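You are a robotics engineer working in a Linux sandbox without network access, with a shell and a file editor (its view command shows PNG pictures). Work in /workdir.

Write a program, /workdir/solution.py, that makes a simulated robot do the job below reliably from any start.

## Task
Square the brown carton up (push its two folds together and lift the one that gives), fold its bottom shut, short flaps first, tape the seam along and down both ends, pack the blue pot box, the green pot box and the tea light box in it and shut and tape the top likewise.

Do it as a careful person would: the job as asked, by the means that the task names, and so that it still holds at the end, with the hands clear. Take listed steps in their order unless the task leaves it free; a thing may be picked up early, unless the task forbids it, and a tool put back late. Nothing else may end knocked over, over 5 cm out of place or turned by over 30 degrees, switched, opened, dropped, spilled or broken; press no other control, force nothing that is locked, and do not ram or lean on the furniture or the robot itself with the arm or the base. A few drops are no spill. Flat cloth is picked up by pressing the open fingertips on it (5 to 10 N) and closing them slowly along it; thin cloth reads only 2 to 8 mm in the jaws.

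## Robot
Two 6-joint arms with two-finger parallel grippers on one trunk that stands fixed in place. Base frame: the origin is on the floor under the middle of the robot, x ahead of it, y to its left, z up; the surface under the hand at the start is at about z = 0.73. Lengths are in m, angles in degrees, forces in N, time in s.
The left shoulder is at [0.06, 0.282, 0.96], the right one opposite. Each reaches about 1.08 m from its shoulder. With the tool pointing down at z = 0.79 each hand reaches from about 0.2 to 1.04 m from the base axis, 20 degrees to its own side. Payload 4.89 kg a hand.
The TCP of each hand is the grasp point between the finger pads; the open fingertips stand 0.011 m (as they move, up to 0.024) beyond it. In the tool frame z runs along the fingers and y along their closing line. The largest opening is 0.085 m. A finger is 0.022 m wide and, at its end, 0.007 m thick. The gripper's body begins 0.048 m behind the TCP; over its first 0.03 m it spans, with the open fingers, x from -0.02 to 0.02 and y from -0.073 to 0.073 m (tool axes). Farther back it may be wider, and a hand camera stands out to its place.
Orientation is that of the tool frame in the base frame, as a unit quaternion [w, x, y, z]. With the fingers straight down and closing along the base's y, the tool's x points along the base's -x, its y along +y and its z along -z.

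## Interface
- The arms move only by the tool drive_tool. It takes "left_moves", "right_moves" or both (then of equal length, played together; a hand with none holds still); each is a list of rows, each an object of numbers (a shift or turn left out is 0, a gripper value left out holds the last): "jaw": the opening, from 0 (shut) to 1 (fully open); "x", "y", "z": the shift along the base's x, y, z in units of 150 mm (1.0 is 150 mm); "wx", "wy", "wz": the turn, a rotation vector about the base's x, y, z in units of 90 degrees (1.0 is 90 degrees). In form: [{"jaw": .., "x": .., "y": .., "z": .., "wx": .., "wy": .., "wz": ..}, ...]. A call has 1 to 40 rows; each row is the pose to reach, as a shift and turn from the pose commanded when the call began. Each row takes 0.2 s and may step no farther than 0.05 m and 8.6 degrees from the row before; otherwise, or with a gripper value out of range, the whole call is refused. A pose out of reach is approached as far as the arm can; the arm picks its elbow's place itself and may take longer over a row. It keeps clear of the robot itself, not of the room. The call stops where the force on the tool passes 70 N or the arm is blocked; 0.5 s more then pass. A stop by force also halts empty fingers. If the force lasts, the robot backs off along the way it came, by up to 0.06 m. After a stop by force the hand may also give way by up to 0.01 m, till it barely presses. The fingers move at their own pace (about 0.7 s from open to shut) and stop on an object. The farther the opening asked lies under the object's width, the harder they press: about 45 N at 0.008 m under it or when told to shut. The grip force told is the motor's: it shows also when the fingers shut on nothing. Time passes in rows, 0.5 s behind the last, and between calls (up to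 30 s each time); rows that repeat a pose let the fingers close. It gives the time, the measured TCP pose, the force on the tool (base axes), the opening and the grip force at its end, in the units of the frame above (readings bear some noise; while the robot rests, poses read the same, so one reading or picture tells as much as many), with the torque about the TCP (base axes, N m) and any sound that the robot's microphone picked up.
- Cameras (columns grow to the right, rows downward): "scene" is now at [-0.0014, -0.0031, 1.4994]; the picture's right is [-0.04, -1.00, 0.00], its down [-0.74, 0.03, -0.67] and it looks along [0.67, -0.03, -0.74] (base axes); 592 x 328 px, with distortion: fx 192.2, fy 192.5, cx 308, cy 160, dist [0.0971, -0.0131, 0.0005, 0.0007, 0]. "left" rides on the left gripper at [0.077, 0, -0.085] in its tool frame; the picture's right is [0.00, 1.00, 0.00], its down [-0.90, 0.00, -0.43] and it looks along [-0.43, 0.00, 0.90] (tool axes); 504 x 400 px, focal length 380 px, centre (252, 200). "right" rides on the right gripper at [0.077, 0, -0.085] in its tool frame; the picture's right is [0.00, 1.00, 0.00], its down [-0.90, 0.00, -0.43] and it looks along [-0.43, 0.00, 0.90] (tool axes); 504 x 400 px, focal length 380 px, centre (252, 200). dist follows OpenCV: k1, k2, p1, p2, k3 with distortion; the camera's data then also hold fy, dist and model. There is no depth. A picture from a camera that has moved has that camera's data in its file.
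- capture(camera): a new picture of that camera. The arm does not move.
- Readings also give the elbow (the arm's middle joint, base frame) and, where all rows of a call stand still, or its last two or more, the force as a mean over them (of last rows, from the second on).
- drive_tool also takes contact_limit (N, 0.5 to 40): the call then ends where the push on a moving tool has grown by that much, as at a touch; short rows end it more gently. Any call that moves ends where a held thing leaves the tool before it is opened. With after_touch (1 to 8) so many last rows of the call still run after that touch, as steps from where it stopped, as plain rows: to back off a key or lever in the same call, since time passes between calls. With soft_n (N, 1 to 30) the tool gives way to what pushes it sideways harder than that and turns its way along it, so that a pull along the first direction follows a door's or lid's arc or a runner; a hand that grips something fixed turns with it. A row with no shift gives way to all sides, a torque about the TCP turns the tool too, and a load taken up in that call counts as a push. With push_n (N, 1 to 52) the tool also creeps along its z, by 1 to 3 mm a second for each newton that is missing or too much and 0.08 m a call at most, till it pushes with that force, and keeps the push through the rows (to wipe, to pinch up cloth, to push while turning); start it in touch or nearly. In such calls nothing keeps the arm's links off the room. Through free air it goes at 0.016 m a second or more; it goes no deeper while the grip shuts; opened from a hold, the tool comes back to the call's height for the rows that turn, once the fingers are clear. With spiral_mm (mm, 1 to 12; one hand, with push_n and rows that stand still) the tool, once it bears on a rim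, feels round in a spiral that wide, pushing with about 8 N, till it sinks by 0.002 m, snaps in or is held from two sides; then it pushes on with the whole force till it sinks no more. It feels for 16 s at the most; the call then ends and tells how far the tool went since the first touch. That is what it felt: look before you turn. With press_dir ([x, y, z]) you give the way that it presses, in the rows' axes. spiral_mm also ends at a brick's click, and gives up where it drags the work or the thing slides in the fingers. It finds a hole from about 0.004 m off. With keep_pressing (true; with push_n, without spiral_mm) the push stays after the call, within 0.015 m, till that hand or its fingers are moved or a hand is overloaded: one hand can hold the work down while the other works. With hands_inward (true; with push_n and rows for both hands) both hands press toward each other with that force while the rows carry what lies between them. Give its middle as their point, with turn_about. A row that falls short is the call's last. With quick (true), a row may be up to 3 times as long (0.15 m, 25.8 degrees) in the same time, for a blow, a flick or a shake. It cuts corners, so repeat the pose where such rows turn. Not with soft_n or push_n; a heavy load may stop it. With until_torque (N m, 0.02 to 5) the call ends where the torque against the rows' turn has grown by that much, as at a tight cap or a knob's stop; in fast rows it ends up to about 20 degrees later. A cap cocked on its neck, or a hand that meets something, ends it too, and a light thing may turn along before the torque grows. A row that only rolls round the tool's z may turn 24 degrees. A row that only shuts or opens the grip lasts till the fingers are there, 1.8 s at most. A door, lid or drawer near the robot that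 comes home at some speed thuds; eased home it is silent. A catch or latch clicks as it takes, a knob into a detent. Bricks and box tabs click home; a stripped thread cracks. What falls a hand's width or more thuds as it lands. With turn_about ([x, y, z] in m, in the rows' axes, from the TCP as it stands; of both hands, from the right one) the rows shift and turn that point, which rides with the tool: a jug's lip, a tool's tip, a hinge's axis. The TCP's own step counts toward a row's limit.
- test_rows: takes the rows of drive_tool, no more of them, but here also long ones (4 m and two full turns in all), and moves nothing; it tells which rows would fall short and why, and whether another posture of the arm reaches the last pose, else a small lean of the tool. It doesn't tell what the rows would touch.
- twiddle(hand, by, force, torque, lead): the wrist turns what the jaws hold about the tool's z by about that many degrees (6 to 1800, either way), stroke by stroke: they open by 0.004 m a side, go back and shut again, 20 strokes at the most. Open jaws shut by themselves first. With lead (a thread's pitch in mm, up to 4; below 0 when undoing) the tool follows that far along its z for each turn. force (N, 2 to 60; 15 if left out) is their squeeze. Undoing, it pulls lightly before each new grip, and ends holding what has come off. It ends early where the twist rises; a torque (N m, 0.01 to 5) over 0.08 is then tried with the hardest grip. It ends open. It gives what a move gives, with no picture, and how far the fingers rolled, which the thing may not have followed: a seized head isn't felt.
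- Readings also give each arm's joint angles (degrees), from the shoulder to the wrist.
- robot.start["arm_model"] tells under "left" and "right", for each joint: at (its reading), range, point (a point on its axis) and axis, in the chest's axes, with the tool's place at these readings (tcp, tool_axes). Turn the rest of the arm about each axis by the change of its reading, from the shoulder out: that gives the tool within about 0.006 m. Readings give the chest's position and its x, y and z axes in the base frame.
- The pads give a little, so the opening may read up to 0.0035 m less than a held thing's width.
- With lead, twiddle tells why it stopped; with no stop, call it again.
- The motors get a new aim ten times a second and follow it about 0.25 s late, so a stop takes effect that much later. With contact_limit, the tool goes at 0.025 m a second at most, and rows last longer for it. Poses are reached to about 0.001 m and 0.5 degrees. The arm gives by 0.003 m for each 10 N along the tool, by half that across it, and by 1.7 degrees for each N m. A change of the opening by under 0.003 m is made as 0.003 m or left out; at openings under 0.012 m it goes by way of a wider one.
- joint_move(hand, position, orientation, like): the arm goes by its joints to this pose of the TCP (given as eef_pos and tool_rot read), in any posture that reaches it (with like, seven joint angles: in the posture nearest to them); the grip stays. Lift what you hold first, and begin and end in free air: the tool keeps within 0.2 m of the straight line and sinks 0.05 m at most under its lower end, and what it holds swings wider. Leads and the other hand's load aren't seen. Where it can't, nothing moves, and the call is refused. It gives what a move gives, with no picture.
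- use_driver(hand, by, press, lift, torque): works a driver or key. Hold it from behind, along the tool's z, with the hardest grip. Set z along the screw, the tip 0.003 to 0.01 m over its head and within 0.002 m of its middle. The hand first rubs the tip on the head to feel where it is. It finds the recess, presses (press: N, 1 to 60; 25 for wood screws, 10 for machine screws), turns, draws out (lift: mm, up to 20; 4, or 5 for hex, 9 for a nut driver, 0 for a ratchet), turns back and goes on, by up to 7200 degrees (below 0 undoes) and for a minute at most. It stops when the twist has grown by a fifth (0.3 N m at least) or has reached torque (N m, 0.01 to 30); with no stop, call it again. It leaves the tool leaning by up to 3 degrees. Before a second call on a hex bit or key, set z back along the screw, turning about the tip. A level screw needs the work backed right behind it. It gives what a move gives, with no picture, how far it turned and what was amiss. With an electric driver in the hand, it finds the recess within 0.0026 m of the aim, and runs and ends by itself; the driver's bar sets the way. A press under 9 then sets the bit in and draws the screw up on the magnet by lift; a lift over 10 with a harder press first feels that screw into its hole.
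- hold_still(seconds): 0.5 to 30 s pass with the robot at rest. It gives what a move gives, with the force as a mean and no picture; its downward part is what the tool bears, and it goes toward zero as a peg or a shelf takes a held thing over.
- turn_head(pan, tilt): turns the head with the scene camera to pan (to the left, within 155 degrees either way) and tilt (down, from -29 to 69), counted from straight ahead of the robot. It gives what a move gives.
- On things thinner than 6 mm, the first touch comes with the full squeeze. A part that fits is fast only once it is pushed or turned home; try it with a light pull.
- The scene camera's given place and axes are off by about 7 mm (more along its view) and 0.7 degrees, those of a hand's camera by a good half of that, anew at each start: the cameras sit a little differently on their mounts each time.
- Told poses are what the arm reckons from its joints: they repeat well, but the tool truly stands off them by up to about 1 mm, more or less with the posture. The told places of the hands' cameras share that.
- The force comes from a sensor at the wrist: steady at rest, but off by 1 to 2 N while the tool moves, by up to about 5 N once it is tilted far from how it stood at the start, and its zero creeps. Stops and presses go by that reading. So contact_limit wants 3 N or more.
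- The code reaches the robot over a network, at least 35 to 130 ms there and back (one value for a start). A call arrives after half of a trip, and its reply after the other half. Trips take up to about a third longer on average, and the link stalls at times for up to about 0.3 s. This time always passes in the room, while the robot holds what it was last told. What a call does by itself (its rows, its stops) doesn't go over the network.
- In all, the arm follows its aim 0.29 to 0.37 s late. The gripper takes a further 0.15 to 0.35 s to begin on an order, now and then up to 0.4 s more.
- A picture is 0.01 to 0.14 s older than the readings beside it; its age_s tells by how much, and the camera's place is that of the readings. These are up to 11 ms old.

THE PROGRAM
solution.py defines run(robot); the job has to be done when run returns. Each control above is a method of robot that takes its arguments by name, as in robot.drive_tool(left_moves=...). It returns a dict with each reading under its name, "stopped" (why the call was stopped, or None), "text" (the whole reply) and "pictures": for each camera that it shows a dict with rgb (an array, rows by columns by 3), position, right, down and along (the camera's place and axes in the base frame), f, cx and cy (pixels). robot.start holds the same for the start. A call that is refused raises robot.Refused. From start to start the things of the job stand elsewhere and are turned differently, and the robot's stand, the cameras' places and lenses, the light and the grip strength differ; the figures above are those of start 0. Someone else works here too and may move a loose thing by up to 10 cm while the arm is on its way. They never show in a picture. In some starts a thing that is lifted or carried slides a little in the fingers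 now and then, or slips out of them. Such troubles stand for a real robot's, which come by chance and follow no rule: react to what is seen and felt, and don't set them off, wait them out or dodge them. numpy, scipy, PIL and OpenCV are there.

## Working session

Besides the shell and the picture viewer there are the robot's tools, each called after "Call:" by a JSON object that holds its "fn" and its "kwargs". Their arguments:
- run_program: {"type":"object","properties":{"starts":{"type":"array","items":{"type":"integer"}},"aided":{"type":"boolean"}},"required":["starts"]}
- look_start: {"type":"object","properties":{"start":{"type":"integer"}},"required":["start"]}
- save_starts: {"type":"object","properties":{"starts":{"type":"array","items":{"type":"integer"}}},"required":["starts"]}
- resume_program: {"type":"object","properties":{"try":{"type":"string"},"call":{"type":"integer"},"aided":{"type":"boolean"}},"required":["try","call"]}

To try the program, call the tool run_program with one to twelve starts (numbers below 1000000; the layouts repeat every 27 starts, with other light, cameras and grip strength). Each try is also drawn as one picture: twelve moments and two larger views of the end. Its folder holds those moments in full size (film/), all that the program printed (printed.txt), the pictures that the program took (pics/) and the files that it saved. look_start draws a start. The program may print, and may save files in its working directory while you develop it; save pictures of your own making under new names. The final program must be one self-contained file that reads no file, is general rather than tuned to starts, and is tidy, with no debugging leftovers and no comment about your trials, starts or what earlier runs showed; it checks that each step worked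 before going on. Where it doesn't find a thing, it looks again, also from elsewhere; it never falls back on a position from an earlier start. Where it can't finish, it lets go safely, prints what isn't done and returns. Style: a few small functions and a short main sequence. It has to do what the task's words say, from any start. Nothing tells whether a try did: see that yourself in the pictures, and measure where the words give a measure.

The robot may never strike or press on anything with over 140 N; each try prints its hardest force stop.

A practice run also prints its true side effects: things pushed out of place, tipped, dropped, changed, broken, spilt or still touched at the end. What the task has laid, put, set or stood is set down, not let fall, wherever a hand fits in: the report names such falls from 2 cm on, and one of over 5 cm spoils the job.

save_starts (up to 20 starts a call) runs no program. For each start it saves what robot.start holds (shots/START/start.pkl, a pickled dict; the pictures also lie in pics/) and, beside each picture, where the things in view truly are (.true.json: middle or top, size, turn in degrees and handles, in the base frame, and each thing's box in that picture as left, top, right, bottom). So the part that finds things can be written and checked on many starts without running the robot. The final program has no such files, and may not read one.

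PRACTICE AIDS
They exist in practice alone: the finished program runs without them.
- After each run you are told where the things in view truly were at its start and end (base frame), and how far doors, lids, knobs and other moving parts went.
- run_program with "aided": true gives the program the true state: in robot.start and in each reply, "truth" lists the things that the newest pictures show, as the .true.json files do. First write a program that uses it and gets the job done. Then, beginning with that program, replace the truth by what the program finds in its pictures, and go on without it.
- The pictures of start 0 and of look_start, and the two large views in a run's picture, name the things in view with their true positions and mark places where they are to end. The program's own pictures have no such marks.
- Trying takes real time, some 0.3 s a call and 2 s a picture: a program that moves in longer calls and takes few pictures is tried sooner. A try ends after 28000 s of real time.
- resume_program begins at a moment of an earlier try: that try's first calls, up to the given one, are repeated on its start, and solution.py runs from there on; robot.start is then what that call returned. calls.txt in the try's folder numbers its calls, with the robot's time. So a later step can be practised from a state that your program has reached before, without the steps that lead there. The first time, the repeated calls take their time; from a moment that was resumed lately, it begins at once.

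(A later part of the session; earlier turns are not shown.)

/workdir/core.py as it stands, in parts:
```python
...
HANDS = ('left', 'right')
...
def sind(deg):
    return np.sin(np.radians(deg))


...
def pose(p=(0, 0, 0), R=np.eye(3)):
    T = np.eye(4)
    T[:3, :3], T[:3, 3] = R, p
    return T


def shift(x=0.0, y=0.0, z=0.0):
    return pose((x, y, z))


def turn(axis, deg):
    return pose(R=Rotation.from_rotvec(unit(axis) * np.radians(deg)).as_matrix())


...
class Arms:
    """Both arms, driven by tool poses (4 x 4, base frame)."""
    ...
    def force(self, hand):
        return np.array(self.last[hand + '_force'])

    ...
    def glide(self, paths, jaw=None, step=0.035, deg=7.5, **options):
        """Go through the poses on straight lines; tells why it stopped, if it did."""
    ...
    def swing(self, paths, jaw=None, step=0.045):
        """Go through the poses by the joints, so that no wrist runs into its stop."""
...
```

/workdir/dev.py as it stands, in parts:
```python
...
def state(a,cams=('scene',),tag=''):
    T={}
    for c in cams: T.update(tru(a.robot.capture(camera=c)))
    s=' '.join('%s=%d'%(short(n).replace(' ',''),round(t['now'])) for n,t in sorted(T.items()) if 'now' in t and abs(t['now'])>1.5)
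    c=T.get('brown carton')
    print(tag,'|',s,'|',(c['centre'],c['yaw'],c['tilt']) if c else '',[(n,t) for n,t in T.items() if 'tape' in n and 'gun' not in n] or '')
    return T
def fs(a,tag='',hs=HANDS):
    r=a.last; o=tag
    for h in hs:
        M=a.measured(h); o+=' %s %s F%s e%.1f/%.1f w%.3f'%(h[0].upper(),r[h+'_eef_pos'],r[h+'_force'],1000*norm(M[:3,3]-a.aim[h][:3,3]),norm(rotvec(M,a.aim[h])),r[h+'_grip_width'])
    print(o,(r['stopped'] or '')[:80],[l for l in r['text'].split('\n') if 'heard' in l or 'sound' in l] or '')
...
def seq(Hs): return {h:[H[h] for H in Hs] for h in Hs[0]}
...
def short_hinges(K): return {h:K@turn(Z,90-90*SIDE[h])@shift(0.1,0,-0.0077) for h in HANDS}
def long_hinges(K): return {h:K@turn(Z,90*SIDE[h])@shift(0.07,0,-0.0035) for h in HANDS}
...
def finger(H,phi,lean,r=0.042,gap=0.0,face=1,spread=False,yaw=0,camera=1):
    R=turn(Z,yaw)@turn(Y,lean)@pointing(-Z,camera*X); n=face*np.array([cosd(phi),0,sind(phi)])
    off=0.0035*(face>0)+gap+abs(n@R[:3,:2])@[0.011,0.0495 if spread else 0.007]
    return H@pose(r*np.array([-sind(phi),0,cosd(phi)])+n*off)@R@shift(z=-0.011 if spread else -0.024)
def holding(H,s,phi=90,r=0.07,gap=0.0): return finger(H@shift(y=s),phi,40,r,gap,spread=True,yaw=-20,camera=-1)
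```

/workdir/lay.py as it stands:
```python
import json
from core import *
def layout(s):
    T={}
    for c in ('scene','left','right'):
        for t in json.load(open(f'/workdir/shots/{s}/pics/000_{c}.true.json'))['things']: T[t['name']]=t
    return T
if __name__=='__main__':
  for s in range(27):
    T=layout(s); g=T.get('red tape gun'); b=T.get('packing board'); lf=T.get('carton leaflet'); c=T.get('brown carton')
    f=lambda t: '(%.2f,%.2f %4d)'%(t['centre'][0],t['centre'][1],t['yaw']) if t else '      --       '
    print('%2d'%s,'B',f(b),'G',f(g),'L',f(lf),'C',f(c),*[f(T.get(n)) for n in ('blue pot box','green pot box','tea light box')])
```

```bash
cd /workdir && cat dev.py && cat solution.py && cat plan.py
```

```text
from core import *
np.set_printoptions(precision=4,suppress=True,linewidth=200)
def tru(r): return {t['name']:t for t in r['truth']}
def short(n): return n.replace('brown carton','').replace(' flap','').replace('bottom','B').replace('top','T').replace('wall','W').strip() or 'carton'
def state(a,cams=('scene',),tag=''):
    T={}
    for c in cams: T.update(tru(a.robot.capture(camera=c)))
    s=' '.join('%s=%d'%(short(n).replace(' ',''),round(t['now'])) for n,t in sorted(T.items()) if 'now' in t and abs(t['now'])>1.5)
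    c=T.get('brown carton')
    print(tag,'|',s,'|',(c['centre'],c['yaw'],c['tilt']) if c else '',[(n,t) for n,t in T.items() if 'tape' in n and 'gun' not in n] or '')
    return T
def fs(a,tag='',hs=HANDS):
    r=a.last; o=tag
    for h in hs:
        M=a.measured(h); o+=' %s %s F%s e%.1f/%.1f w%.3f'%(h[0].upper(),r[h+'_eef_pos'],r[h+'_force'],1000*norm(M[:3,3]-a.aim[h][:3,3]),norm(rotvec(M,a.aim[h])),r[h+'_grip_width'])
    print(o,(r['stopped'] or '')[:80],[l for l in r['text'].split('\n') if 'heard' in l or 'sound' in l] or '')
def standing(T):
    n='brown carton'; f,k=np.array(T[n]['centre']),np.array(T[n+' back wall']['centre']); c=(f+k)/2
    return c,heading(T[n]['yaw'])
def flap_hand(hinge,o,phi,r,lean,gap=0):
    R=pointing(-Z*cosd(lean)-o*sind(lean),o); n=o*cosd(phi)+Z*sind(phi)
    tip=hinge+r*(Z*cosd(phi)-o*sind(phi))+n*(0.0035+gap+0.011*abs(R[:3,0]@n))
    return pose(tip)@R@shift(z=-0.024)
def holder(top,t,s,yaw=135,lean=40,side=0,up=0):
    d=turn(Z,-yaw)[:3,:3]@t; R=pointing(-Z*cosd(lean)-d*sind(lean),-d)
    return pose(top+t*s+np.cross(t,Z)*side+Z*up)@R@shift(x=0.009,z=-0.022)
def grip_in_gun(al=40,a=-0.065,c=0.003): return shift(a,-0.018,c)@pointing([sind(al),0,-cosd(al)],np.array([cosd(al),0,sind(al)]))
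ROLLER=np.array([0.139,-0.049,0.0])
def gun_at(centre,t,e):
    a=-(Z*sind(e)-t*cosd(e)); c=np.cross(Z,t); 
    return pose(centre,np.column_stack([a,np.cross(c,a),c]))@pose(-ROLLER)
CAM=pose([0.077,0,-0.085])@pointing([-0.43,0,0.9],X)
def viewing(point,along,dist,up): return pose(point-unit(along)*dist)@pointing(along,up)@inv(CAM)
def clamp(F,half,tilt,lean=22,d=0):
    """F: frame at the grip axis' middle, x along it (towards the left hand), z up"""
    out={}
    for h in HANDS:
        s=SIDE[h]; out[h]=F@turn(X,tilt)@shift(x=s*(half-d))@turn(Y,s*lean)@pointing(-Z,s*X)@shift(x=0.011,z=-0.020)
    return out
def seq(Hs): return {h:[H[h] for H in Hs] for h in Hs[0]}
def on_flap(H,phi,lean,r=0.042,face=1,gap=0.0):
    """H: frame on the hinge, x outward, z up. Shut fingertips on the outer (face=1) or inner face."""
    n=face*np.array([cosd(phi),0,sind(phi)]); R=turn(Y,lean)@pointing(-Z,X)
    return H@pose(r*np.array([-sind(phi),0,cosd(phi)])+n*(0.0035+gap+0.011*abs(R[:3,0]@n)))@R@shift(z=-0.024)
def short_hinges(K): return {h:K@turn(Z,90-90*SIDE[h])@shift(0.1,0,-0.0077) for h in HANDS}
def long_hinges(K): return {h:K@turn(Z,90*SIDE[h])@shift(0.07,0,-0.0035) for h in HANDS}
def straddle(K,s,y=0,z=0,yaw=110,lean=40): return K@shift(s,y,z)@turn(Z,-yaw)@turn(Y,lean)@pointing(-Z,-X)@shift(x=0.009,z=-0.012)
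def spanning(K,z): return K@shift(0,-0.04,z)@turn(X,-15)@pointing(-Z,-Y)@shift(z=-0.013)
def finger(H,phi,lean,r=0.042,gap=0.0,face=1,spread=False,yaw=0,camera=1):
    R=turn(Z,yaw)@turn(Y,lean)@pointing(-Z,camera*X); n=face*np.array([cosd(phi),0,sind(phi)])
    off=0.0035*(face>0)+gap+abs(n@R[:3,:2])@[0.011,0.0495 if spread else 0.007]
    return H@pose(r*np.array([-sind(phi),0,cosd(phi)])+n*off)@R@shift(z=-0.011 if spread else -0.024)
def holding(H,s,phi=90,r=0.07,gap=0.0): return finger(H@shift(y=s),phi,40,r,gap,spread=True,yaw=-20,camera=-1)
import sys; sys.path.insert(0,'/workdir')
from dev import *
def run(robot):
    a=Arms(robot); K=pose([0.5955,0.129,0.8492])@turn(Z,45); L=long_hinges(K); S=short_hinges(K); A,B=L['left']@shift(y=0.03),L['right']
    P=lambda p,g=0,up=0: {h:shift(z=up)@finger(S[h],p,np.interp(p,[90,130],[20,10]),0.045,g) for h in HANDS}
    a.swing(seq([P(0,0.025,0.12)]),jaw=0); a.swing(seq([P(0,0.025)])); a.glide(seq([P(p) for p in range(0,134,7)])); fs(a,'short'); state(a)
    a.glide(seq([P(p) for p in range(120,29,-15)]+[P(30,0.01,0.08)])); state(a)
    span=lambda g: finger(B,90,-15,0.03,g,spread=True)
    a.swing({'right':[span(0.11)],'left':[shift(z=0.1)@finger(A,0,40,gap=0.07)]},jaw={'right':1}); a.swing({'right':[span(0.05)],'left':[finger(A,0,40,gap=0.07)]}); state(a,('scene','right'))
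    for g in (0.02,0.01,0,-0.008): a.glide({'right':[span(g)]*2},step=0.01); fs(a,'span',['right']); state(a)
    a.glide({'left':[finger(A,0,40)]},step=0.015); fs(a,'A0'); state(a)
    a.glide({'left':[finger(A,p,40) for p in range(10,101,10)]}); fs(a,'A'); state(a)
    a.glide({'right':[span(0.12)]}); state(a)
    a.swing({'right':[shift(z=0.09)@holding(B,0.05,0,0.035,0.07)]}); a.swing({'right':[holding(B,0.05,0,0.035,0.07)]}); fs(a,'B-'); state(a)
    a.glide({'right':[holding(B,0.05,0,0.035)]},step=0.015); fs(a,'B0'); state(a)
    for e in (40,80):
        a.glide({'right':[holding(B,0.05,p,np.interp(p,[0,60],[0.035,0.045])) for p in range(e-30,e+1,10)]}); fs(a,'B%d'%e); state(a)
    a.glide({'right':[holding(B,0.05,90,0.05,0.004),holding(B,0.05,gap=0.004)]},step=0.01); fs(a,'hop'); state(a)
    for k in range(8):
        a.glide({'right':[holding(B,0.05,gap=-0.003*k)]*2}); fs(a,'press',['right'])
        if a.force('right')[2]>15: break
    a.glide({'left':[shift(z=0.02)@finger(A,90,40),shift(z=0.08)@finger(A,0,40,gap=0.03)]}); fs(a,'left off'); state(a,('scene','left','right'))
from dev import *
from lay import layout
GUN_BALLS=np.array([[-.14,-.018,0,.018],[-.1,-.018,0,.018],[.032,.01,0,.058],[.09,-.03,0,.032],[.132,-.043,0,.028]])
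G=grip_in_gun(46,-0.065,0.002)
def balls(hand,T,gun=False):
    q=joints(hand,T)
    if q is None: return None,None
    _,(B,E,W1,W2,W3,n)=arm_points(hand,q); f=lambda *v: apply(T,v)
    rods=[(B-0.138*n,E-0.138*n,0.06),(E-0.16*n,E,0.06),(E,W1,0.045),(W1+0.02*n,W2,0.042),(W2*1.25-W3*0.25,W3,0.042),(f(0,0,-0.267),f(0,0,-0.11),0.042),
          (f(0,-0.045,-0.066),f(0,0.045,-0.066),0.02),(f(0,0,-0.09),f(0.07,0,-0.09),0.027)]
    b=np.vstack([np.c_[np.linspace(a,e,6),np.full(6,r)] for a,e,r in rods])
    if gun: b=np.vstack([b,np.c_[apply(T@inv(G),GUN_BALLS[:,:3]),GUN_BALLS[:,3]]])
    return q,b
NAMES=np.repeat(['upper','elbow','fore','w1','w2','w3','knuckle','cam','gun'],6)
def room(poses,leaf,gun=False,why=False):
    """least room in m (joint margins scaled)"""
    out=[]; B={}
    for h,T in poses.items():
        q,b=balls(h,T,gun and h=='left')
        if q is None: return (-1,h+' unreach') if why else -1
        B[h]=b
        out+=[((q[2]-12)*0.003,h+' far'),((q-JOINT_RANGE[:,0]).min()*0.006,h+' lim%d'%np.argmin(q-JOINT_RANGE[:,0])),((JOINT_RANGE[:,1]-q).min()*0.006,h+' lim%d'%np.argmin(JOINT_RANGE[:,1]-q)),((90-abs(abs(q[4])-90)-8)*0.004,h+' sing')]
        d=norm(np.maximum(abs(apply(inv(leaf@shift(y=-0.03)@turn(X,-26.8)@shift(y=0.04)),b[:,:3]))-[.21,.045,.15],0),axis=1)-b[:,3]; out.append((d.min(),h+' leaf '+NAMES[d.argmin()]))
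        d=b[12:36,2]-b[12:36,3]-0.785; out.append((d.min()+0.02,h+' low '+NAMES[12+d.argmin()]))
    if len(B)==2:
        d=norm(B['left'][:,None,:3]-B['right'][None,:,:3],axis=2)-B['left'][:,None,3]-B['right'][None,:,3]; i,j=np.unravel_index(d.argmin(),d.shape); out.append((d.min(),NAMES[i]+'-'+NAMES[j]))
    m=min(out); return (round(float(m[0]),3),m[1]) if why else m[0]
def world(s):
    T=layout(s); b=T.get('packing board') or {4:dict(centre=[0.631,0.116,0.736],yaw=-135),17:dict(centre=[0.76,0.06,0.736],yaw=-135)}[s]
    B=pose([*b['centre'][:2],0.742])@turn(Z,b['yaw']); lf=T.get('carton leaflet')
    leaf=pose(lf['centre'])@turn(Z,lf['yaw']) if lf else B@shift(0.06,0.31,0.121)
    return B,leaf
WORLDS={s:world(s) for s in range(27)}
```

Call:
{"fn": "resume_program", "kwargs": {"try": "runs/029_start4", "call": 274, "aided": true}}

```text
start 4: the program ran to its end; ended at 461 s after 45 calls; force stops 0; side effects: carton back top is still touched; picture: runs/030_start4/film.png
truly, at the start (base frame, m): brown carton middle [0.624, 0.172, 0.744], turned -131.0 degrees; blue pot box middle [0.505, -0.244, 0.763], turned -149.0 degrees; brown carton inside top [0.59, 0.202, 0.815], turned -131.0 degrees; green pot box middle [0.302, 0.008, 0.763], turned 87.0 degrees; tea light box middle [0.371, -0.048, 0.76], turned 59.0 degrees; brown carton right top flap middle [0.575, -0.01, 0.746], turned to -0.0 degrees (shut 90.0, open 0.0); brown carton back top flap middle [0.597, 0.01, 0.753], turned to 0.0 degrees (shut 90.0, open 0.0); brown carton left bottom flap middle [0.581, 0.249, 0.75], turned to 0.0 degrees (shut 90.0, open 0.0); brown carton right wall middle [0.512, 0.044, 0.746], turned to 2.0 degrees (shut 90.0, open 0.0);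 brown carton front bottom flap middle [0.559, 0.229, 0.744], turned to 0.0 degrees (shut 90.0, open 0.0); brown carton back wall middle [0.532, 0.067, 0.753], turned to 178.0 degrees (shut 90.0, open 0.0); brown carton left wall middle [0.644, 0.195, 0.75], turned to 2.0 degrees (shut 90.0, open 0.0); red tape gun middle [0.843, 0.333, 0.771], turned -50.0 degrees; carton leaflet middle [0.842, -0.158, 0.863], turned -138.0 degrees; brown carton left top flap middle [0.706, 0.141, 0.75], turned to 0.0 degrees (shut 90.0, open 0.0); brown carton back bottom flap middle [0.467, 0.123, 0.753], turned to 0.0 degrees (shut 90.0, open 0.0)
truly, at the end (base frame, m): brown carton middle [0.727, 0.012, 0.801], turned -134.0 degrees; blue pot box middle [0.682, 0.023, 0.774], turned 138.0 degrees; green pot box middle [0.633, 0.065, 0.772], turned 137.0 degrees; tea light box middle [0.694, 0.083, 0.77], turned -42.0 degrees; brown carton back top flap middle [0.595, 0.137, 0.841], turned to -93.4 degrees (shut 90.0, open 0.0); brown carton back wall middle [0.623, 0.111, 0.794], turned to 90.4 degrees (shut 90.0, open 0.0); brown carton left top flap middle [0.721, 0.114, 0.86], turned to 63.5 degrees (shut 90.0, open 0.0); brown carton left wall middle [0.745, 0.135, 0.798], turned to 89.6 degrees (shut 90.0, open 0.0); packing board middle [0.631, 0.116, 0.736], turned -135.0 degrees; brown carton back bottom flap middle [0.651, 0.084, 0.746], turned to 90.3 degrees (shut 90.0, open 0.0); brown carton right top flap middle [0.625, 0.013, 0.86], turned to 63.8 degrees (shut 90.0, open 0.0); brown carton left bottom flap middle [0.723, 0.108, 0.751], turned to 89.9 degrees (shut 90.0, open 0.0); brown carton right wall middle [0.605, -0.012, 0.798], turned to 89.6 degrees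 (shut 90.0, open 0.0); brown carton front top flap middle [0.744, -0.003, 0.877], turned to -47.0 degrees (shut 90.0, open 0.0); red tape gun middle [0.843, 0.331, 0.771], turned -50.0 degrees; kiln stack board middle [0.725, 0.025, 0.579], turned -135.0 degrees
truly, parts that move: brown carton right top flap turns from 90 (shut) to 0 (open) degrees: -0 at the start, -0 to 125.4 on the way, 63.8 at the end; brown carton back top flap turns from 90 (shut) to 0 (open) degrees: 0 at the start, -95 to 0.7 on the way, -93.4 at the end; brown carton left bottom flap turns from 90 (shut) to 0 (open) degrees: 0 at the start, 0 to 99.3 on the way, 89.9 at the end; brown carton right wall turns from 90 (shut) to 0 (open) degrees: 2 at the start, 2 to 89.6 on the way, 89.6 at the end; brown carton front bottom flap turns from 90 (shut) to 0 (open) degrees: 0 at the start, 0 to 90.9 on the way, 90.3 at the end; brown carton back wall turns from 90 (shut) to 0 (open) degrees: 178 at the start, 90.4 to 178 on the way, 90.4 at the end; brown carton left wall turns from 90 (shut) to 0 (open) degrees: 2 at the start, 2 to 89.6 on the way, 89.6 at the end; brown carton left top flap turns from 90 (shut) to 0 (open) degrees: 0 at the start, -1 to 125.1 on the way, 63.5 at the end
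 L [0.5447, 0.1366, 0.8693] F[-0.3, 0.5, 3.2] e1.2/0.2 w0.000 R [0.6211, 0.1029, 0.855] F[0.5, -3.0, 2.8] e0.8/0.6 w0.085  
 | backB=90 backT=-86 backW=90 frontB=90 frontT=-47 leftB=90 leftT=91 leftW=90 rightB=90 rightT=90 rightW=90 | ([0.726, 0.015, 0.809], -133.0, 96) 
 | backB=90 backT=-86 backW=90 frontB=90 frontT=-47 leftB=90 leftT=64 leftW=90 rightB=90 rightT=64 rightW=90 | ([0.726, 0.015, 0.809], -133.0, 96) 
B- L [0.5455, 0.1365, 0.8698] F[2.1, -1.5, 3.6] e1.8/0.4 w0.000 R [0.7526, 0.0391, 0.889] F[-0.4, 0.7, -0.3] e0.4/0.3 w0.085  
 | backB=90 backT=-90 backW=90 frontB=90 frontT=-48 leftB=90 leftT=64 leftW=90 rightB=90 rightT=64 rightW=90 | ([0.728, 0.012, 0.801], -134.0, 93) 
B0 L [0.5448, 0.1373, 0.869] F[1.3, -0.7, 2.8] e0.5/0.1 w0.000 R [0.7034, 0.0883, 0.8888] F[0.5, 0.0, -1.5] e0.3/0.3 w0.085  
 | backB=90 backT=-90 backW=90 frontB=90 frontT=-47 leftB=90 leftT=64 leftW=90 rightB=90 rightT=64 rightW=90 | ([0.727, 0.012, 0.802], -134.0, 93) 
B40 L [0.5448, 0.1373, 0.869] F[1.3, -0.5, 2.7] e0.5/0.1 w0.000 R [0.6741, 0.1172, 0.8978] F[0.1, 0.2, -1.3] e0.5/0.3 w0.085  
 | backB=90 backT=-90 backW=90 frontB=90 frontT=-47 leftB=90 leftT=64 leftW=90 rightB=90 rightT=64 rightW=90 | ([0.727, 0.012, 0.802], -134.0, 93) 
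B80 L [0.5448, 0.1373, 0.869] F[1.2, -0.8, 3.2] e0.5/0.1 w0.000 R [0.6536, 0.1386, 0.8735] F[0.0, -0.5, -0.9] e0.4/0.3 w0.085  
 | backB=90 backT=-90 backW=90 frontB=90 frontT=-47 leftB=90 leftT=64 leftW=90 rightB=90 rightT=64 rightW=90 | ([0.727, 0.012, 0.802], -134.0, 93) 
hop L [0.5448, 0.1373, 0.869] F[1.4, -0.5, 3.1] e0.5/0.1 w0.000 R [0.6339, 0.1575, 0.8691] F[-0.2, -0.5, -1.7] e0.6/0.3 w0.085  
 | backB=90 backT=-90 backW=90 frontB=90 frontT=-47 leftB=90 leftT=64 leftW=90 rightB=90 rightT=64 rightW=90 | ([0.727, 0.012, 0.802], -134.0, 93) 
press R [0.6335, 0.1579, 0.8649] F[-0.4, -0.2, -1.4] e0.4/0.3 w0.085  
press R [0.6336, 0.1579, 0.8621] F[-0.6, -0.1, -0.5] e0.5/0.3 w0.085  
press R [0.6339, 0.1582, 0.8613] F[-1.0, 0.6, 3.5] e2.6/0.7 w0.086  
press R [0.6346, 0.1582, 0.8607] F[-1.6, 0.5, 7.6] e5.1/0.7 w0.086  
press R [0.6347, 0.1584, 0.8602] F[-1.6, 0.0, 13.1] e7.6/1.1 w0.086  
press R [0.6352, 0.1582, 0.8597] F[-1.1, 1.0, 17.1] e10.1/1.5 w0.086  
left off L [0.4836, 0.1978, 0.9859] F[1.3, -0.6, 0.3] e0.7/0.3 w0.000 R [0.6348, 0.1591, 0.8592] F[-1.2, 1.3, 17.2] e9.6/1.5 w0.086  
 | backB=90 backT=-93 backW=90 frontB=90 frontT=-47 leftB=90 leftT=64 leftW=90 rightB=90 rightT=64 rightW=90 | ([0.727, 0.012, 0.801], -134.0, 93)
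```

```bash
cd /workdir && cat exp.py; cat lay.py; cat tmp/pm.py tmp/rect.py tmp/log.sh; ls runs
```

```text
import sys; sys.path.insert(0,'/workdir')
from lib0 import *
np.set_printoptions(precision=4,suppress=True)
ZB=0.742
X,Y=np.array([1.,0,0]),np.array([0,1.,0])
HS=('left','right')
def both(b,keys,jaw=None,step=0.03,turn=7,**kw):
    a=[b.cmd[h] for h in HS]; rows=[[],[]]
    for k in keys:
        k=[pr(q) if isinstance(q,np.ndarray) else q for q in k]
        n=max(len(b.line(a[i],k[i],None,step,turn)) for i in (0,1))
        for i in (0,1): rows[i]+=b.line(a[i],k[i],jaw,n=n)
        a=k
    return play2(b,dict(zip(HS,rows)),**kw)
def fold_hands(F,th,d=0,lean=0,tilt=45,deep=0):
    """F: carton frame (x bisector, y tube axis, z up), origin middle of the diagonal"""
    t=np.radians(th/2); out=[]
    for s in (-1,1):
        K=np.array([s*(0.17*np.cos(t)+0.0035*np.sin(t)-d),0,-s*0.03*np.sin(t)-deep])
        R0=rot(X,tilt)@frame(-Z,s*X)
        c=R0.T@np.array([-s*0.011,0.012,-0.017])
        R=rot(Y,s*lean)@R0
        out.append(F@T4(K-R@c,R))
    return out
def lying(c,u,th,be,up=0):
    """carton frame when the lower corner stays on the board and the short wall is raised by be"""
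    v=np.cross(Z,u); R=np.column_stack([u,v,Z])@rot(Y,th/2-be); t=np.radians(th/2)
    H=c+u*0.03; H[2]=ZB+0.0055+up
    return T4(H-R@np.array([0.03*np.cos(t),0,-0.17*np.sin(t)]),R)
def open_up(b,c,u):
    v=np.cross(Z,u)
    F=lying(c,u,0,0)
    def hands(F,th,d,lean,deep=0,up=0):
        hs=fold_hands(F,th,d,lean,deep=deep)
        for T in hs: T[2,3]+=up
        return hs
    both(b,[hands(F,0,-0.008,0,up=0.07)],jaw=0)
    both(b,[hands(F,0,-0.008,0,up=0.001)],step=0.015); fs(b,'down')
    for d in np.arange(0,0.02,0.003):
        both(b,[hands(F,0,d,0,up=0.001)]*2,step=0.004); fs(b,'in %.3f'%d)
        if np.array(b.last['right_force'])@u>20: break
    def row(t):
        be=np.interp(t,[0,15,50,180],[0,0,25,90])
        hs=hands(lying(c,u,t,be,np.interp(t,[20,50],[0,0.002])),t,np.interp(t,[0,8,30,60],[d,d,0.003,0.0]),np.interp(t,[20,60],[0,12]),deep=np.interp(t,[110,128],[0,0.008]),up=0.001)
        return hs
    for a,e in ((0,15),(15,45),(45,90),(90,130)):
        both(b,[row(t) for t in np.arange(a,e+1,2.5)[1:]]); fs(b,'th %d'%e); state(b)
    F=lying(c,u,135,67.5,0.003)
    for d in np.arange(0,0.012,0.002):
        both(b,[hands(F,135,d,12,0.008)]*2); fs(b,'clamp %.3f'%d)
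        if np.array(b.last['right_force'])@u>10: break
    state(b); b.cap('left'); b.cap('right')
    return F,d
def stand_up(b,F,d,goal,w):
    u=F[:3,0].copy(); R0=F[:3,:3].copy(); p0=F[:3,3].copy()
    dy=(np.degrees(np.arctan2(w[1],w[0])-np.arctan2(u[1],u[0]))+35+180)%360-180
    keys=[]
    for t in np.linspace(0,1,16):
        p=p0*(1-t)+goal*t; p[2]=ZB+0.215
        R=rot(Z,dy*t)@rot(u,-90*t)@R0
        keys.append(fold_hands(T4(p,R),135,d,12,deep=0.008))
    both(b,keys); fs(b,'turned'); state(b)
    p[2]=ZB+0.1215+0.004
    both(b,[fold_hands(T4(p,R),135,d,12,deep=0.008)],step=0.015); fs(b,'down'); state(b)
    p[2]-=0.003
    both(b,[fold_hands(T4(p,R),t,0,12,deep=0.008) for t in np.arange(135,45,-5)]); fs(b,'open'); state(b)
    both(b,[fold_hands(T4(p,R),45,-0.02,12,deep=0.008)]); state(b)
def standing(T):
    n='brown carton'; f,k=np.array(T[n]['centre']),np.array(T[n+' back wall']['centre']); c=(f+k)/2
    return c,ang(T[n]['yaw'])
def flap_hand(hinge,o,phi,r,lean,gap=0):
    p,l=np.radians(phi),np.radians(lean)
    R=frame(-Z*np.cos(l)-o*np.sin(l),o); n=o*np.cos(p)+Z*np.sin(p)
    tip=hinge+r*(Z*np.cos(p)-o*np.sin(p))+n*(0.0035+gap+0.011*abs(R[:,0]@n))
    return T4(tip-R[:,2]*0.024,R)
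def fold_pair(b,c,o,half,zh,top,lean,r=0.045,log=()):
    """o: outward direction of the right hand's flap"""
    c=np.array([c[0],c[1],zh])
    def K(phi,gap=0,up=0): return [T4([0,0,up],np.eye(3))@flap_hand(c+s*o*half,s*o,phi,r,lean,gap) for s in (-1,1)]
    both(b,[K(0,0.025,0.07),K(0,0.025),K(0,0.005)],jaw=0); fs(b,'at')
    a=0
    for e in tuple(log)+(top,):
        both(b,[K(p) for p in np.linspace(a,e,int(abs(e-a)/7)+2)[1:]]); fs(b,'phi %d'%e); state(b); a=e
    return K
def holder(top,t,s,yaw=135,lean=40,side=0,up=0,jaw=0.6):
    d=rot(Z,-yaw)@t; l=np.radians(lean); z=-Z*np.cos(l)-d*np.sin(l); R=frame(z,-d)
    low=R@np.array([0,0,0.022])+R[:,0]*-0.011*np.sign(R[2,0])
    return T4(top+t*s+np.cross(t,Z)*side+Z*up-low,R)
def tr(x=0,y=0,z=0): return T4([x,y,z],np.eye(3))
import json
from core import *
def layout(s):
    T={}
    for c in ('scene','left','right'):
        for t in json.load(open(f'/workdir/shots/{s}/pics/000_{c}.true.json'))['things']: T[t['name']]=t
    return T
if __name__=='__main__':
  for s in range(27):
    T=layout(s); g=T.get('red tape gun'); b=T.get('packing board'); lf=T.get('carton leaflet'); c=T.get('brown carton')
    f=lambda t: '(%.2f,%.2f %4d)'%(t['centre'][0],t['centre'][1],t['yaw']) if t else '      --       '
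    print('%2d'%s,'B',f(b),'G',f(g),'L',f(lf),'C',f(c),*[f(T.get(n)) for n in ('blue pot box','green pot box','tea light box')])
import sys,cv2,numpy as np,glob
# usage: pm.py out cols scale files...
out=sys.argv[1]; cols=int(sys.argv[2]); sc=float(sys.argv[3]); fs=sys.argv[4:]
ims=[]
for f in fs:
    im=cv2.imread(f); im=cv2.resize(im,None,fx=sc,fy=sc,interpolation=cv2.INTER_CUBIC if sc>1 else cv2.INTER_AREA)
    cv2.putText(im,f.split('/')[-1][:-4],(3,14),0,0.5,(0,255,255),1); ims.append(im)
H=max(i.shape[0] for i in ims); W=max(i.shape[1] for i in ims)
rows=(len(ims)+cols-1)//cols
m=np.zeros((rows*H,cols*W,3),np.uint8)
for k,im in enumerate(ims): m[k//cols*H:k//cols*H+im.shape[0],k%cols*W:k%cols*W+im.shape[1]]=im
cv2.imwrite(out,m)
import sys; sys.path.insert(0,'/workdir')
from lib0 import *
def loadpic(f):
    j=json.load(open(f[:-4]+'.json')); j={k:(np.array(v) if isinstance(v,list) else v) for k,v in j.items()}
    j['rgb']=cv2.imread(f)[...,::-1].copy(); return j
def proj(pic,P):
    d=np.asarray(P,float)-pic['position']; z=d@pic['along']; x=(d@pic['right'])/z; y=(d@pic['down'])/z
    if 'dist' in pic:
        k1,k2,p1,p2,k3=pic['dist']; r2=x*x+y*y; g=1+r2*(k1+r2*(k2+r2*k3))
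        x,y=x*g+2*p1*x*y+p2*(r2+2*x*x),y*g+p1*(r2+2*y*y)+2*p2*x*y
    return np.stack([pic['cx']+pic['f']*x,pic['cy']+pic.get('fy',pic['f'])*y],-1)
def rectify(pic,o,ex,ey,xr,yr,res):
    xs=np.arange(xr[0],xr[1],res); ys=np.arange(yr[1],yr[0],-res)
    P=np.asarray(o)+xs[None,:,None]*ex+ys[:,None,None]*ey
    uv=proj(pic,P).astype(np.float32)-0.5
    return cv2.remap(pic['rgb'],uv[...,0],uv[...,1],cv2.INTER_CUBIC)
def grid(im,xr,yr,res,step=0.02):
    im=im.copy(); ov=im.copy()
    for x in np.arange(np.ceil(xr[0]/step)*step,xr[1],step):
        c=int(round((x-xr[0])/res)); cv2.line(ov,(c,0),(c,im.shape[0]),(0,255,255),1); cv2.putText(im,'%d'%round(x*1000),(c+2,12),0,0.4,(255,255,0),1); cv2.putText(ov,'%d'%round(x*1000),(c+2,12),0,0.4,(255,255,0),1)
    for y in np.arange(np.ceil(yr[0]/step)*step,yr[1],step):
        r=int(round((yr[1]-y)/res)); cv2.line(ov,(0,r),(im.shape[1],r),(0,255,255),1); cv2.putText(im,'%d'%round(y*1000),(2,r-2),0,0.4,(255,255,0),1); cv2.putText(ov,'%d'%round(y*1000),(2,r-2),0,0.4,(255,255,0),1)
    return cv2.addWeighted(im,0.75,ov,0.25,0)
#!/bin/bash
d=$(ls -d /workdir/runs/* | tail -n 1); echo $d
sed -E 's/[a-z]+[BT]=-?0 //g' $d/printed.txt | cut -c1-${1:-220}
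003_start4
004_start4
005_start4
006_start4
007_start4
008_start4
009_start4
010_start4
011_start4
012_start4
013_start4
014_start4
015_start4
016_start4
017_start4
018_start4
019_start4
020_start4
021_start4
022_start4
023_start4
024_start4
025_start4
026_start4
027_start4
028_start4
029_start4
030_start4
```

```bash
cd /workdir && bash tmp/log.sh 260 | head -40
```

```text
/workdir/runs/030_start4
short L [0.6399, 0.1718, 0.8451] F[-0.5, 0.4, 4.0] e2.4/0.3 w0.000 R [0.5516, 0.0849, 0.8457] F[0.6, 0.9, 5.1] e2.4/0.2 w0.000  
 | backT=-47 backW=90 leftB=91 leftT=125 leftW=90 rightB=91 rightT=125 rightW=90 | ([0.646, 0.078, 0.794], -135.0, 90) 
 | backT=-47 backW=90 frontT=-47 leftB=90 leftT=64 leftW=90 rightB=90 rightT=64 rightW=90 | ([0.646, 0.078, 0.794], -135.0, 90) 
 | backT=-47 backW=90 frontB=90 frontT=-47 leftB=90 leftT=64 leftW=90 rightB=90 rightT=64 rightW=90 | ([0.646, 0.078, 0.794], -135.0, 90) 
span R [0.6221, 0.1031, 0.8833] F[0.2, -0.7, 3.0] e0.8/0.1 w0.085  
 | backT=-47 backW=90 frontB=90 frontT=-47 leftB=90 leftT=65 leftW=90 rightB=90 rightT=65 rightW=90 | ([0.646, 0.078, 0.794], -135.0, 90) 
span R [0.6221, 0.1028, 0.8733] F[0.5, -0.8, 2.8] e0.7/0.2 w0.085  
 | backT=-47 backW=90 frontB=90 frontT=-47 leftB=90 leftT=74 leftW=90 rightB=90 rightT=74 rightW=90 | ([0.646, 0.078, 0.794], -135.0, 90) 
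span R [0.6222, 0.1032, 0.8636] F[0.3, -0.6, 3.5] e1.1/0.2 w0.085  
 | backT=-47 backW=90 frontB=90 frontT=-47 leftB=90 leftT=83 leftW=90 rightB=90 rightT=83 rightW=90 | ([0.646, 0.078, 0.794], -135.0, 90) 
span R [0.6223, 0.1033, 0.8566] F[0.2, -0.9, 4.4] e2.1/0.2 w0.085  
 | backT=-47 backW=90 frontB=90 frontT=-47 leftB=90 leftT=90 leftW=90 rightB=90 rightT=90 rightW=90 | ([0.646, 0.078, 0.794], -135.0, 90) 
A0 L [0.505, 0.1768, 0.9079] F[-3.4, 2.6, 5.6] e1.9/0.4 w0.000 R [0.6218, 0.103, 0.8555] F[0.6, -0.8, 3.5] e0.9/0.1 w0.085  
 | backB=90 backT=-45 backW=90 frontB=90 frontT=-47 leftT=91 leftW=90 rightB=90 rightT=91 rightW=90 | ([0.684, 0.053, 0.794], -133.0, 90) 
A L [0.5447, 0.1366, 0.8693] F[-0.3, 0.5, 3.2] e1.2/0.2 w0.000 R [0.6211, 0.1029, 0.855] F[0.5, -3.0, 2.8] e0.8/0.6 w0.085  
 | backB=90 backT=-86 backW=90 frontB=90 frontT=-47 leftB=90 leftT=91 leftW=90 rightB=90 rightT=90 rightW=90 | ([0.726, 0.015, 0.809], -133.0, 96) 
 | backB=90 backT=-86 backW=90 frontB=90 frontT=-47 leftB=90 leftT=64 leftW=90 rightB=90 rightT=64 rightW=90 | ([0.726, 0.015, 0.809], -133.0, 96) 
B- L [0.5455, 0.1365, 0.8698] F[2.1, -1.5, 3.6] e1.8/0.4 w0.000 R [0.7526, 0.0391, 0.889] F[-0.4, 0.7, -0.3] e0.4/0.3 w0.085  
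 | backB=90 backT=-90 backW=90 frontB=90 frontT=-48 leftB=90 leftT=64 leftW=90 rightB=90 rightT=64 rightW=90 | ([0.728, 0.012, 0.801], -134.0, 93) 
B0 L [0.5448, 0.1373, 0.869] F[1.3, -0.7, 2.8] e0.5/0.1 w0.000 R [0.7034, 0.0883, 0.8888] F[0.5, 0.0, -1.5] e0.3/0.3 w0.085  
 | backB=90 backT=-90 backW=90 frontB=90 frontT=-47 leftB=90 leftT=64 leftW=90 rightB=90 rightT=64 rightW=90 | ([0.727, 0.012, 0.802], -134.0, 93) 
B40 L [0.5448, 0.1373, 0.869] F[1.3, -0.5, 2.7] e0.5/0.1 w0.000 R [0.6741, 0.1172, 0.8978] F[0.1, 0.2, -1.3] e0.5/0.3 w0.085  
 | backB=90 backT=-90 backW=90 frontB=90 frontT=-47 leftB=90 leftT=64 leftW=90 rightB=90 rightT=64 rightW=90 | ([0.727, 0.012, 0.802], -134.0, 93) 
B80 L [0.5448, 0.1373, 0.869] F[1.2, -0.8, 3.2] e0.5/0.1 w0.000 R [0.6536, 0.1386, 0.8735] F[0.0, -0.5, -0.9] e0.4/0.3 w0.085  
 | backB=90 backT=-90 backW=90 frontB=90 frontT=-47 leftB=90 leftT=64 leftW=90 rightB=90 rightT=64 rightW=90 | ([0.727, 0.012, 0.802], -134.0, 93) 
hop L [0.5448, 0.1373, 0.869] F[1.4, -0.5, 3.1] e0.5/0.1 w0.000 R [0.6339, 0.1575, 0.8691] F[-0.2, -0.5, -1.7] e0.6/0.3 w0.085  
 | backB=90 backT=-90 backW=90 frontB=90 frontT=-47 leftB=90 leftT=64 leftW=90 rightB=90 rightT=64 rightW=90 | ([0.727, 0.012, 0.802], -134.0, 93) 
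press R [0.6335, 0.1579, 0.8649] F[-0.4, -0.2, -1.4] e0.4/0.3 w0.085  
press R [0.6336, 0.1579, 0.8621] F[-0.6, -0.1, -0.5] e0.5/0.3 w0.085  
press R [0.6339, 0.1582, 0.8613] F[-1.0, 0.6, 3.5] e2.6/0.7 w0.086  
press R [0.6346, 0.1582, 0.8607] F[-1.6, 0.5, 7.6] e5.1/0.7 w0.086  
press R [0.6347, 0.1584, 0.8602] F[-1.6, 0.0, 13.1] e7.6/1.1 w0.086  
press R [0.6352, 0.1582, 0.8597] F[-1.1, 1.0, 17.1] e10.1/1.5 w0.086  
left off L [0.4836, 0.1978, 0.9859] F[1.3, -0.6, 0.3] e0.7/0.3 w0.000 R [0.6348, 0.1591, 0.8592] F[-1.2, 1.3, 17.2] e9.6/1.5 w0.086  
 | backB=90 backT=-93 backW=90 frontB=90 frontT=-47 leftB=90 leftT=64 leftW=90 rightB=90 rightT=64 rightW=90 | ([0.727, 0.012, 0.801], -134.0, 93) 
```

View /workdir/runs/030_start4/film.png

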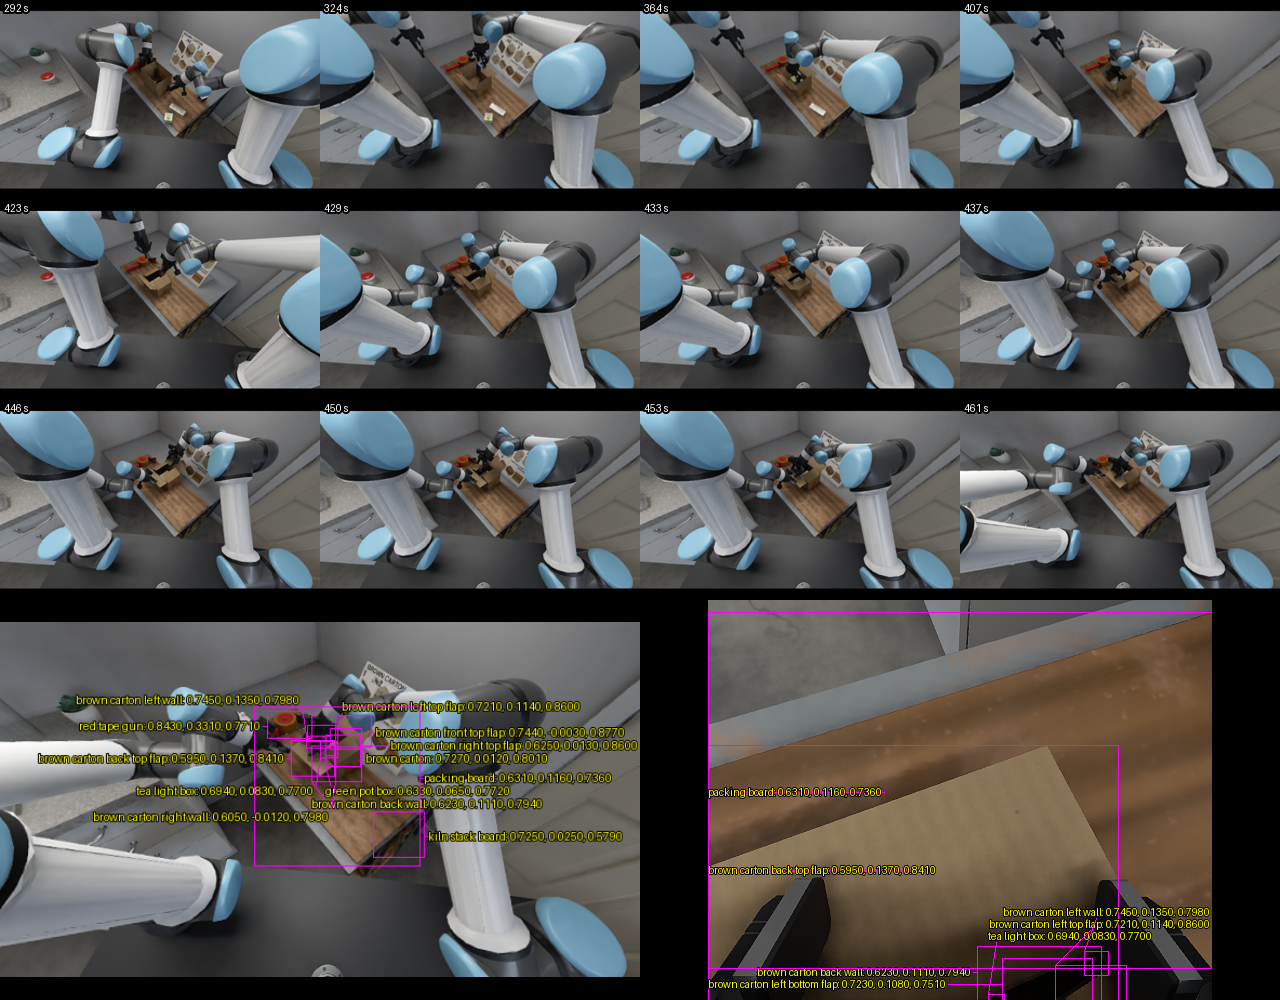

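```bash
cd /workdir
cat > solution.py <<'E'
import sys; sys.path.insert(0,'/workdir')
from dev import *
def run(robot):
    a=Arms(robot); K=pose([0.5955,0.129,0.8492])@turn(Z,45); L=long_hinges(K); S=short_hinges(K); A,B=L['left']@shift(y=0.03),L['right']
    U=lambda p,out=0,up=0: {h:L[h]@shift(out,0,up)@finger(np.eye(4),p,20,0.05,max(0,0.025*sind(-p-20))) for h in HANDS}
    a.swing(seq([U(-50,0.035,0.12)]),jaw=0); a.swing(seq([U(-50,0.035)])); a.glide(seq([U(p) for p in range(-50,1,10)])); fs(a,'unsplay0'); state(a)
    a.glide(seq([U(p) for p in range(10,36,5)])); fs(a,'unsplay'); state(a)
    a.glide(seq([U(p) for p in range(20,-21,-10)]+[U(-20,0.01,0.12)])); state(a)
    P=lambda p,g=0,up=0: {h:shift(z=up)@finger(S[h],p,np.interp(p,[90,130],[20,10]),0.045,g) for h in HANDS}
    a.swing(seq([P(0,0.025,0.12)]),jaw=0); a.swing(seq([P(0,0.025)])); a.glide(seq([P(p) for p in range(0,134,7)])); fs(a,'short'); state(a)
    a.glide(seq([P(p) for p in range(120,29,-15)]+[P(30,0.01,0.08)])); state(a)
    span=lambda g: finger(B,90,-15,0.03,g,spread=True)
    FA=lambda p,g=0: finger(A,p,40,np.interp(p,[-30,0,45,90],[0.05,0.053,0.04,0.042]),g)
    a.swing({'right':[span(0.11)],'left':[shift(z=0.1)@FA(-30,0.02)]},jaw={'right':1}); a.swing({'right':[span(0.05)],'left':[FA(-30,0.02)]}); fs(a,'free')
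    a.glide({'right':[span(-0.012)]*2},step=0.015); fs(a,'span',['right']); state(a)
    for e in (0,20,40,60,90):
        a.glide({'left':[FA(p) for p in (e-20,e-10,e)]}); fs(a,'A%d'%e); state(a)
    a.glide({'right':[span(0.12)]}); state(a)
    for k in range(1,8):
        a.glide({'left':[FA(90,-0.003*k)]*2}); fs(a,'pressA',['left'])
        if a.force('left')[2]>10: break
    state(a)
    FB=lambda p,g=0: holding(B,0.05,p,np.interp(p,[0,60],[0.04,0.045]),g)
    a.swing({'right':[shift(z=0.09)@FB(-30,0.02)]}); a.swing({'right':[FB(-30,0.02)]}); fs(a,'B-'); state(a)
    for e in (0,40,80):
        a.glide({'right':[FB(p) for p in range(e-30,e+1,10)]}); fs(a,'B%d'%e); state(a)
    a.glide({'right':[holding(B,0.05,90,0.05,0.004),holding(B,0.05,90,0.064,gap=0.004)]},step=0.01); fs(a,'hop'); state(a)
    for k in range(8):
        a.glide({'right':[holding(B,0.05,90,0.064,gap=-0.003*k)]*2}); fs(a,'press',['right'])
        if a.force('right')[2]>15: break
    a.glide({'left':[shift(z=0.02)@finger(A,90,40),shift(z=0.08)@finger(A,0,40,gap=0.03)]}); fs(a,'left off'); state(a,('scene','left','right'))
E
```

```text
(no output)
```

Call:
{"fn": "resume_program", "kwargs": {"try": "runs/029_start4", "call": 274, "aided": true}}

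```text
start 4: the program ran to its end; ended at 478 s after 61 calls; force stops 11, the hardest at 101 N; side effects: carton right is still touched; carton right top is still touched; picture: runs/031_start4/film.png
truly, at the start (base frame, m): brown carton middle [0.624, 0.172, 0.744], turned -131.0 degrees; blue pot box middle [0.505, -0.244, 0.763], turned -149.0 degrees; brown carton inside top [0.59, 0.202, 0.815], turned -131.0 degrees; green pot box middle [0.302, 0.008, 0.763], turned 87.0 degrees; tea light box middle [0.371, -0.048, 0.76], turned 59.0 degrees; brown carton right top flap middle [0.575, -0.01, 0.746], turned to -0.0 degrees (shut 90.0, open 0.0); brown carton back top flap middle [0.597, 0.01, 0.753], turned to 0.0 degrees (shut 90.0, open 0.0); brown carton left bottom flap middle [0.581, 0.249, 0.75], turned to 0.0 degrees (shut 90.0, open 0.0); brown carton right wall middle [0.512, 0.044, 0.746], turned to 2.0 degrees (shut 90.0, open 0.0); brown carton front bottom flap middle [0.559, 0.229, 0.744], turned to 0.0 degrees (shut 90.0, open 0.0); brown carton back wall middle [0.532, 0.067, 0.753], turned to 178.0 degrees (shut 90.0, open 0.0); brown carton left wall middle [0.644, 0.195, 0.75], turned to 2.0 degrees (shut 90.0, open 0.0); red tape gun middle [0.843, 0.333, 0.771], turned -50.0 degrees; carton leaflet middle [0.842, -0.158, 0.863], turned -138.0 degrees; brown carton left top flap middle [0.706, 0.141, 0.75], turned to 0.0 degrees (shut 90.0, open 0.0); brown carton back bottom flap middle [0.467, 0.123, 0.753], turned to 0.0 degrees (shut 90.0, open 0.0)
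truly, at the end (base frame, m): brown carton middle [0.605, 0.272, 0.794], turned -63.0 degrees; blue pot box middle [0.58, 0.228, 0.77], turned -152.0 degrees; brown carton inside top [0.541, 0.239, 0.75], turned -63.0 degrees; green pot box middle [0.522, 0.197, 0.77], turned -152.0 degrees; tea light box middle [0.529, 0.259, 0.766], turned 28.0 degrees; brown carton right top flap middle [0.588, 0.149, 0.877], turned to 1.5 degrees (shut 90.0, open 0.0); brown carton right wall middle [0.588, 0.148, 0.795], turned to 89.4 degrees (shut 90.0, open 0.0); brown carton back top flap middle [0.476, 0.204, 0.881], turned to -2.7 degrees (shut 90.0, open 0.0); packing board middle [0.631, 0.116, 0.736], turned -135.0 degrees; brown carton right bottom flap middle [0.572, 0.18, 0.748], turned to 89.9 degrees (shut 90.0, open 0.0); brown carton front top flap middle [0.602, 0.271, 0.881], turned to 5.4 degrees (shut 90.0, open 0.0); brown carton front bottom flap middle [0.573, 0.256, 0.744], turned to 90.2 degrees (shut 90.0, open 0.0); brown carton left top flap middle [0.495, 0.328, 0.877], turned to 1.3 degrees (shut 90.0, open 0.0); brown carton back wall middle [0.478, 0.205, 0.794], turned to 90.6 degrees (shut 90.0, open 0.0); brown carton back bottom flap middle [0.51, 0.221, 0.744], turned to 90.2 degrees (shut 90.0, open 0.0); brown carton left bottom flap middle [0.511, 0.297, 0.747], turned to 89.9 degrees (shut 90.0, open 0.0)
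truly, parts that move: brown carton right top flap turns from 90 (shut) to 0 (open) degrees: -0 at the start, -0 to 2.6 on the way, 1.5 at the end; brown carton back top flap turns from 90 (shut) to 0 (open) degrees: 0 at the start, -47.1 to 34.2 on the way, -2.7 at the end; brown carton left bottom flap turns from 90 (shut) to 0 (open) degrees: 0 at the start, 0 to 91.4 on the way, 89.9 at the end; brown carton right wall turns from 90 (shut) to 0 (open) degrees: 2 at the start, 2 to 89.6 on the way, 89.4 at the end; brown carton front bottom flap turns from 90 (shut) to 0 (open) degrees: 0 at the start, 0 to 90.2 on the way, 90.2 at the end; brown carton back wall turns from 90 (shut) to 0 (open) degrees: 178 at the start, 90.4 to 178 on the way, 90.6 at the end; brown carton left wall turns from 90 (shut) to 0 (open) degrees: 2 at the start, 2 to 89.6 on the way, 89.4 at the end; brown carton left top flap turns from 90 (shut) to 0 (open) degrees: 0 at the start, -1 to 2.6 on the way, 1.3 at the end
36, 0.1439, 0.9067] F[-0.6, 2.1, 8.2] e0.0/0.0 w0.000 stopped in row 3 (left hand): the force on the tool passed its limit at 97 N (th 
pressA L [0.5454, 0.1438, 0.9068] F[0.0, 1.5, 6.5] e0.0/0.0 w0.000 stopped in row 3 (left hand): the force on the tool passed its limit at 86 N (th 
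pressA L [0.5457, 0.1433, 0.9068] F[-0.5, 2.2, 5.9] e0.0/0.0 w0.000 stopped in row 3 (left hand): the force on the tool passed its limit at 101 N (t 
 | backW=90 frontT=5 leftB=90 leftW=90 rightB=90 rightW=90 | ([0.629, 0.244, 0.794], -65.0, 90) 
B- L [0.5457, 0.1429, 0.9075] F[0.0, 0.4, 7.9] e0.8/1.0 w0.000 R [0.7277, 0.0643, 0.8648] F[0.1, 0.0, -0.9] e0.6/0.3 w0.085  
 | backW=90 frontT=5 leftB=90 leftW=90 rightB=90 rightW=90 | ([0.629, 0.244, 0.794], -65.0, 90) 
B0 L [0.5457, 0.1428, 0.9075] F[0.9, 0.0, 7.3] e0.9/1.0 w0.000 R [0.7033, 0.0877, 0.8944] F[-0.1, 0.4, -2.0] e0.8/0.3 w0.085  
 | backW=90 frontT=5 leftB=90 leftW=90 rightB=90 rightW=90 | ([0.629, 0.244, 0.794], -65.0, 90) 
B40 L [0.5457, 0.1428, 0.9075] F[0.5, 0.0, 7.5] e0.9/1.0 w0.000 R [0.6739, 0.1179, 0.8991] F[0.1, -0.4, -1.3] e0.7/0.3 w0.085  
 | backW=90 frontT=5 leftB=90 leftW=90 rightB=90 rightW=90 | ([0.629, 0.244, 0.794], -65.0, 90) 
B80 L [0.5452, 0.1445, 0.9077] F[-1.3, 6.0, 7.9] e1.6/1.2 w0.000 R [0.6559, 0.1337, 0.8778] F[3.4, -11.9, 6.3] e6.6/0.9 w0.086  
 | backW=90 frontT=5 leftB=90 leftW=90 rightB=90 rightT=3 rightW=90 | ([0.626, 0.248, 0.794], -64.0, 90) 
hop L [0.5442, 0.1466, 0.9095] F[-5.8, 11.6, 12.8] e4.5/1.9 w0.000 R [0.6422, 0.1472, 0.8705] F[8.3, -16.3, 1.3] e7.9/0.6 w0.083  
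 | backT=2 backW=90 frontT=5 leftB=90 leftW=90 rightB=90 rightT=3 rightW=90 | ([0.616, 0.264, 0.794], -60.0, 90) 
press R [0.6412, 0.1471, 0.8694] F[5.1, -16.2, 8.0] e8.7/0.8 w0.083  
press R [0.6411, 0.1478, 0.8663] F[5.1, -15.1, 8.1] e8.1/0.6 w0.082  
press R [0.6414, 0.1486, 0.8634] F[5.2, -14.7, 8.1] e7.7/0.6 w0.082  
press R [0.6411, 0.1485, 0.8604] F[6.0, -12.2, 8.0] e7.6/0.6 w0.082  
press R [0.6414, 0.1492, 0.8579] F[5.5, -12.2, 7.7] e7.6/0.6 w0.082  
press R [0.642, 0.1491, 0.8544] F[5.8, -12.5, 6.9] e7.7/0.5 w0.082  
press R [0.6412, 0.1493, 0.852] F[6.6, -9.9, 6.7] e7.6/0.5 w0.082  
press R [0.6414, 0.1493, 0.8483] F[6.7, -11.1, 7.3] e7.2/0.5 w0.082  
left off L [0.4834, 0.1963, 0.9866] F[1.7, -0.6, 0.3] e1.8/1.0 w0.000 R [0.6384, 0.1533, 0.8437] F[0.0, -0.1, -1.4] e0.5/0.1 w0.085  
 | backB=90 backT=-3 backW=91 frontB=90 frontT=5 leftB=90 leftW=89 rightB=90 rightW=89 | ([0.605, 0.272, 0.794], -63.0, 90)
```

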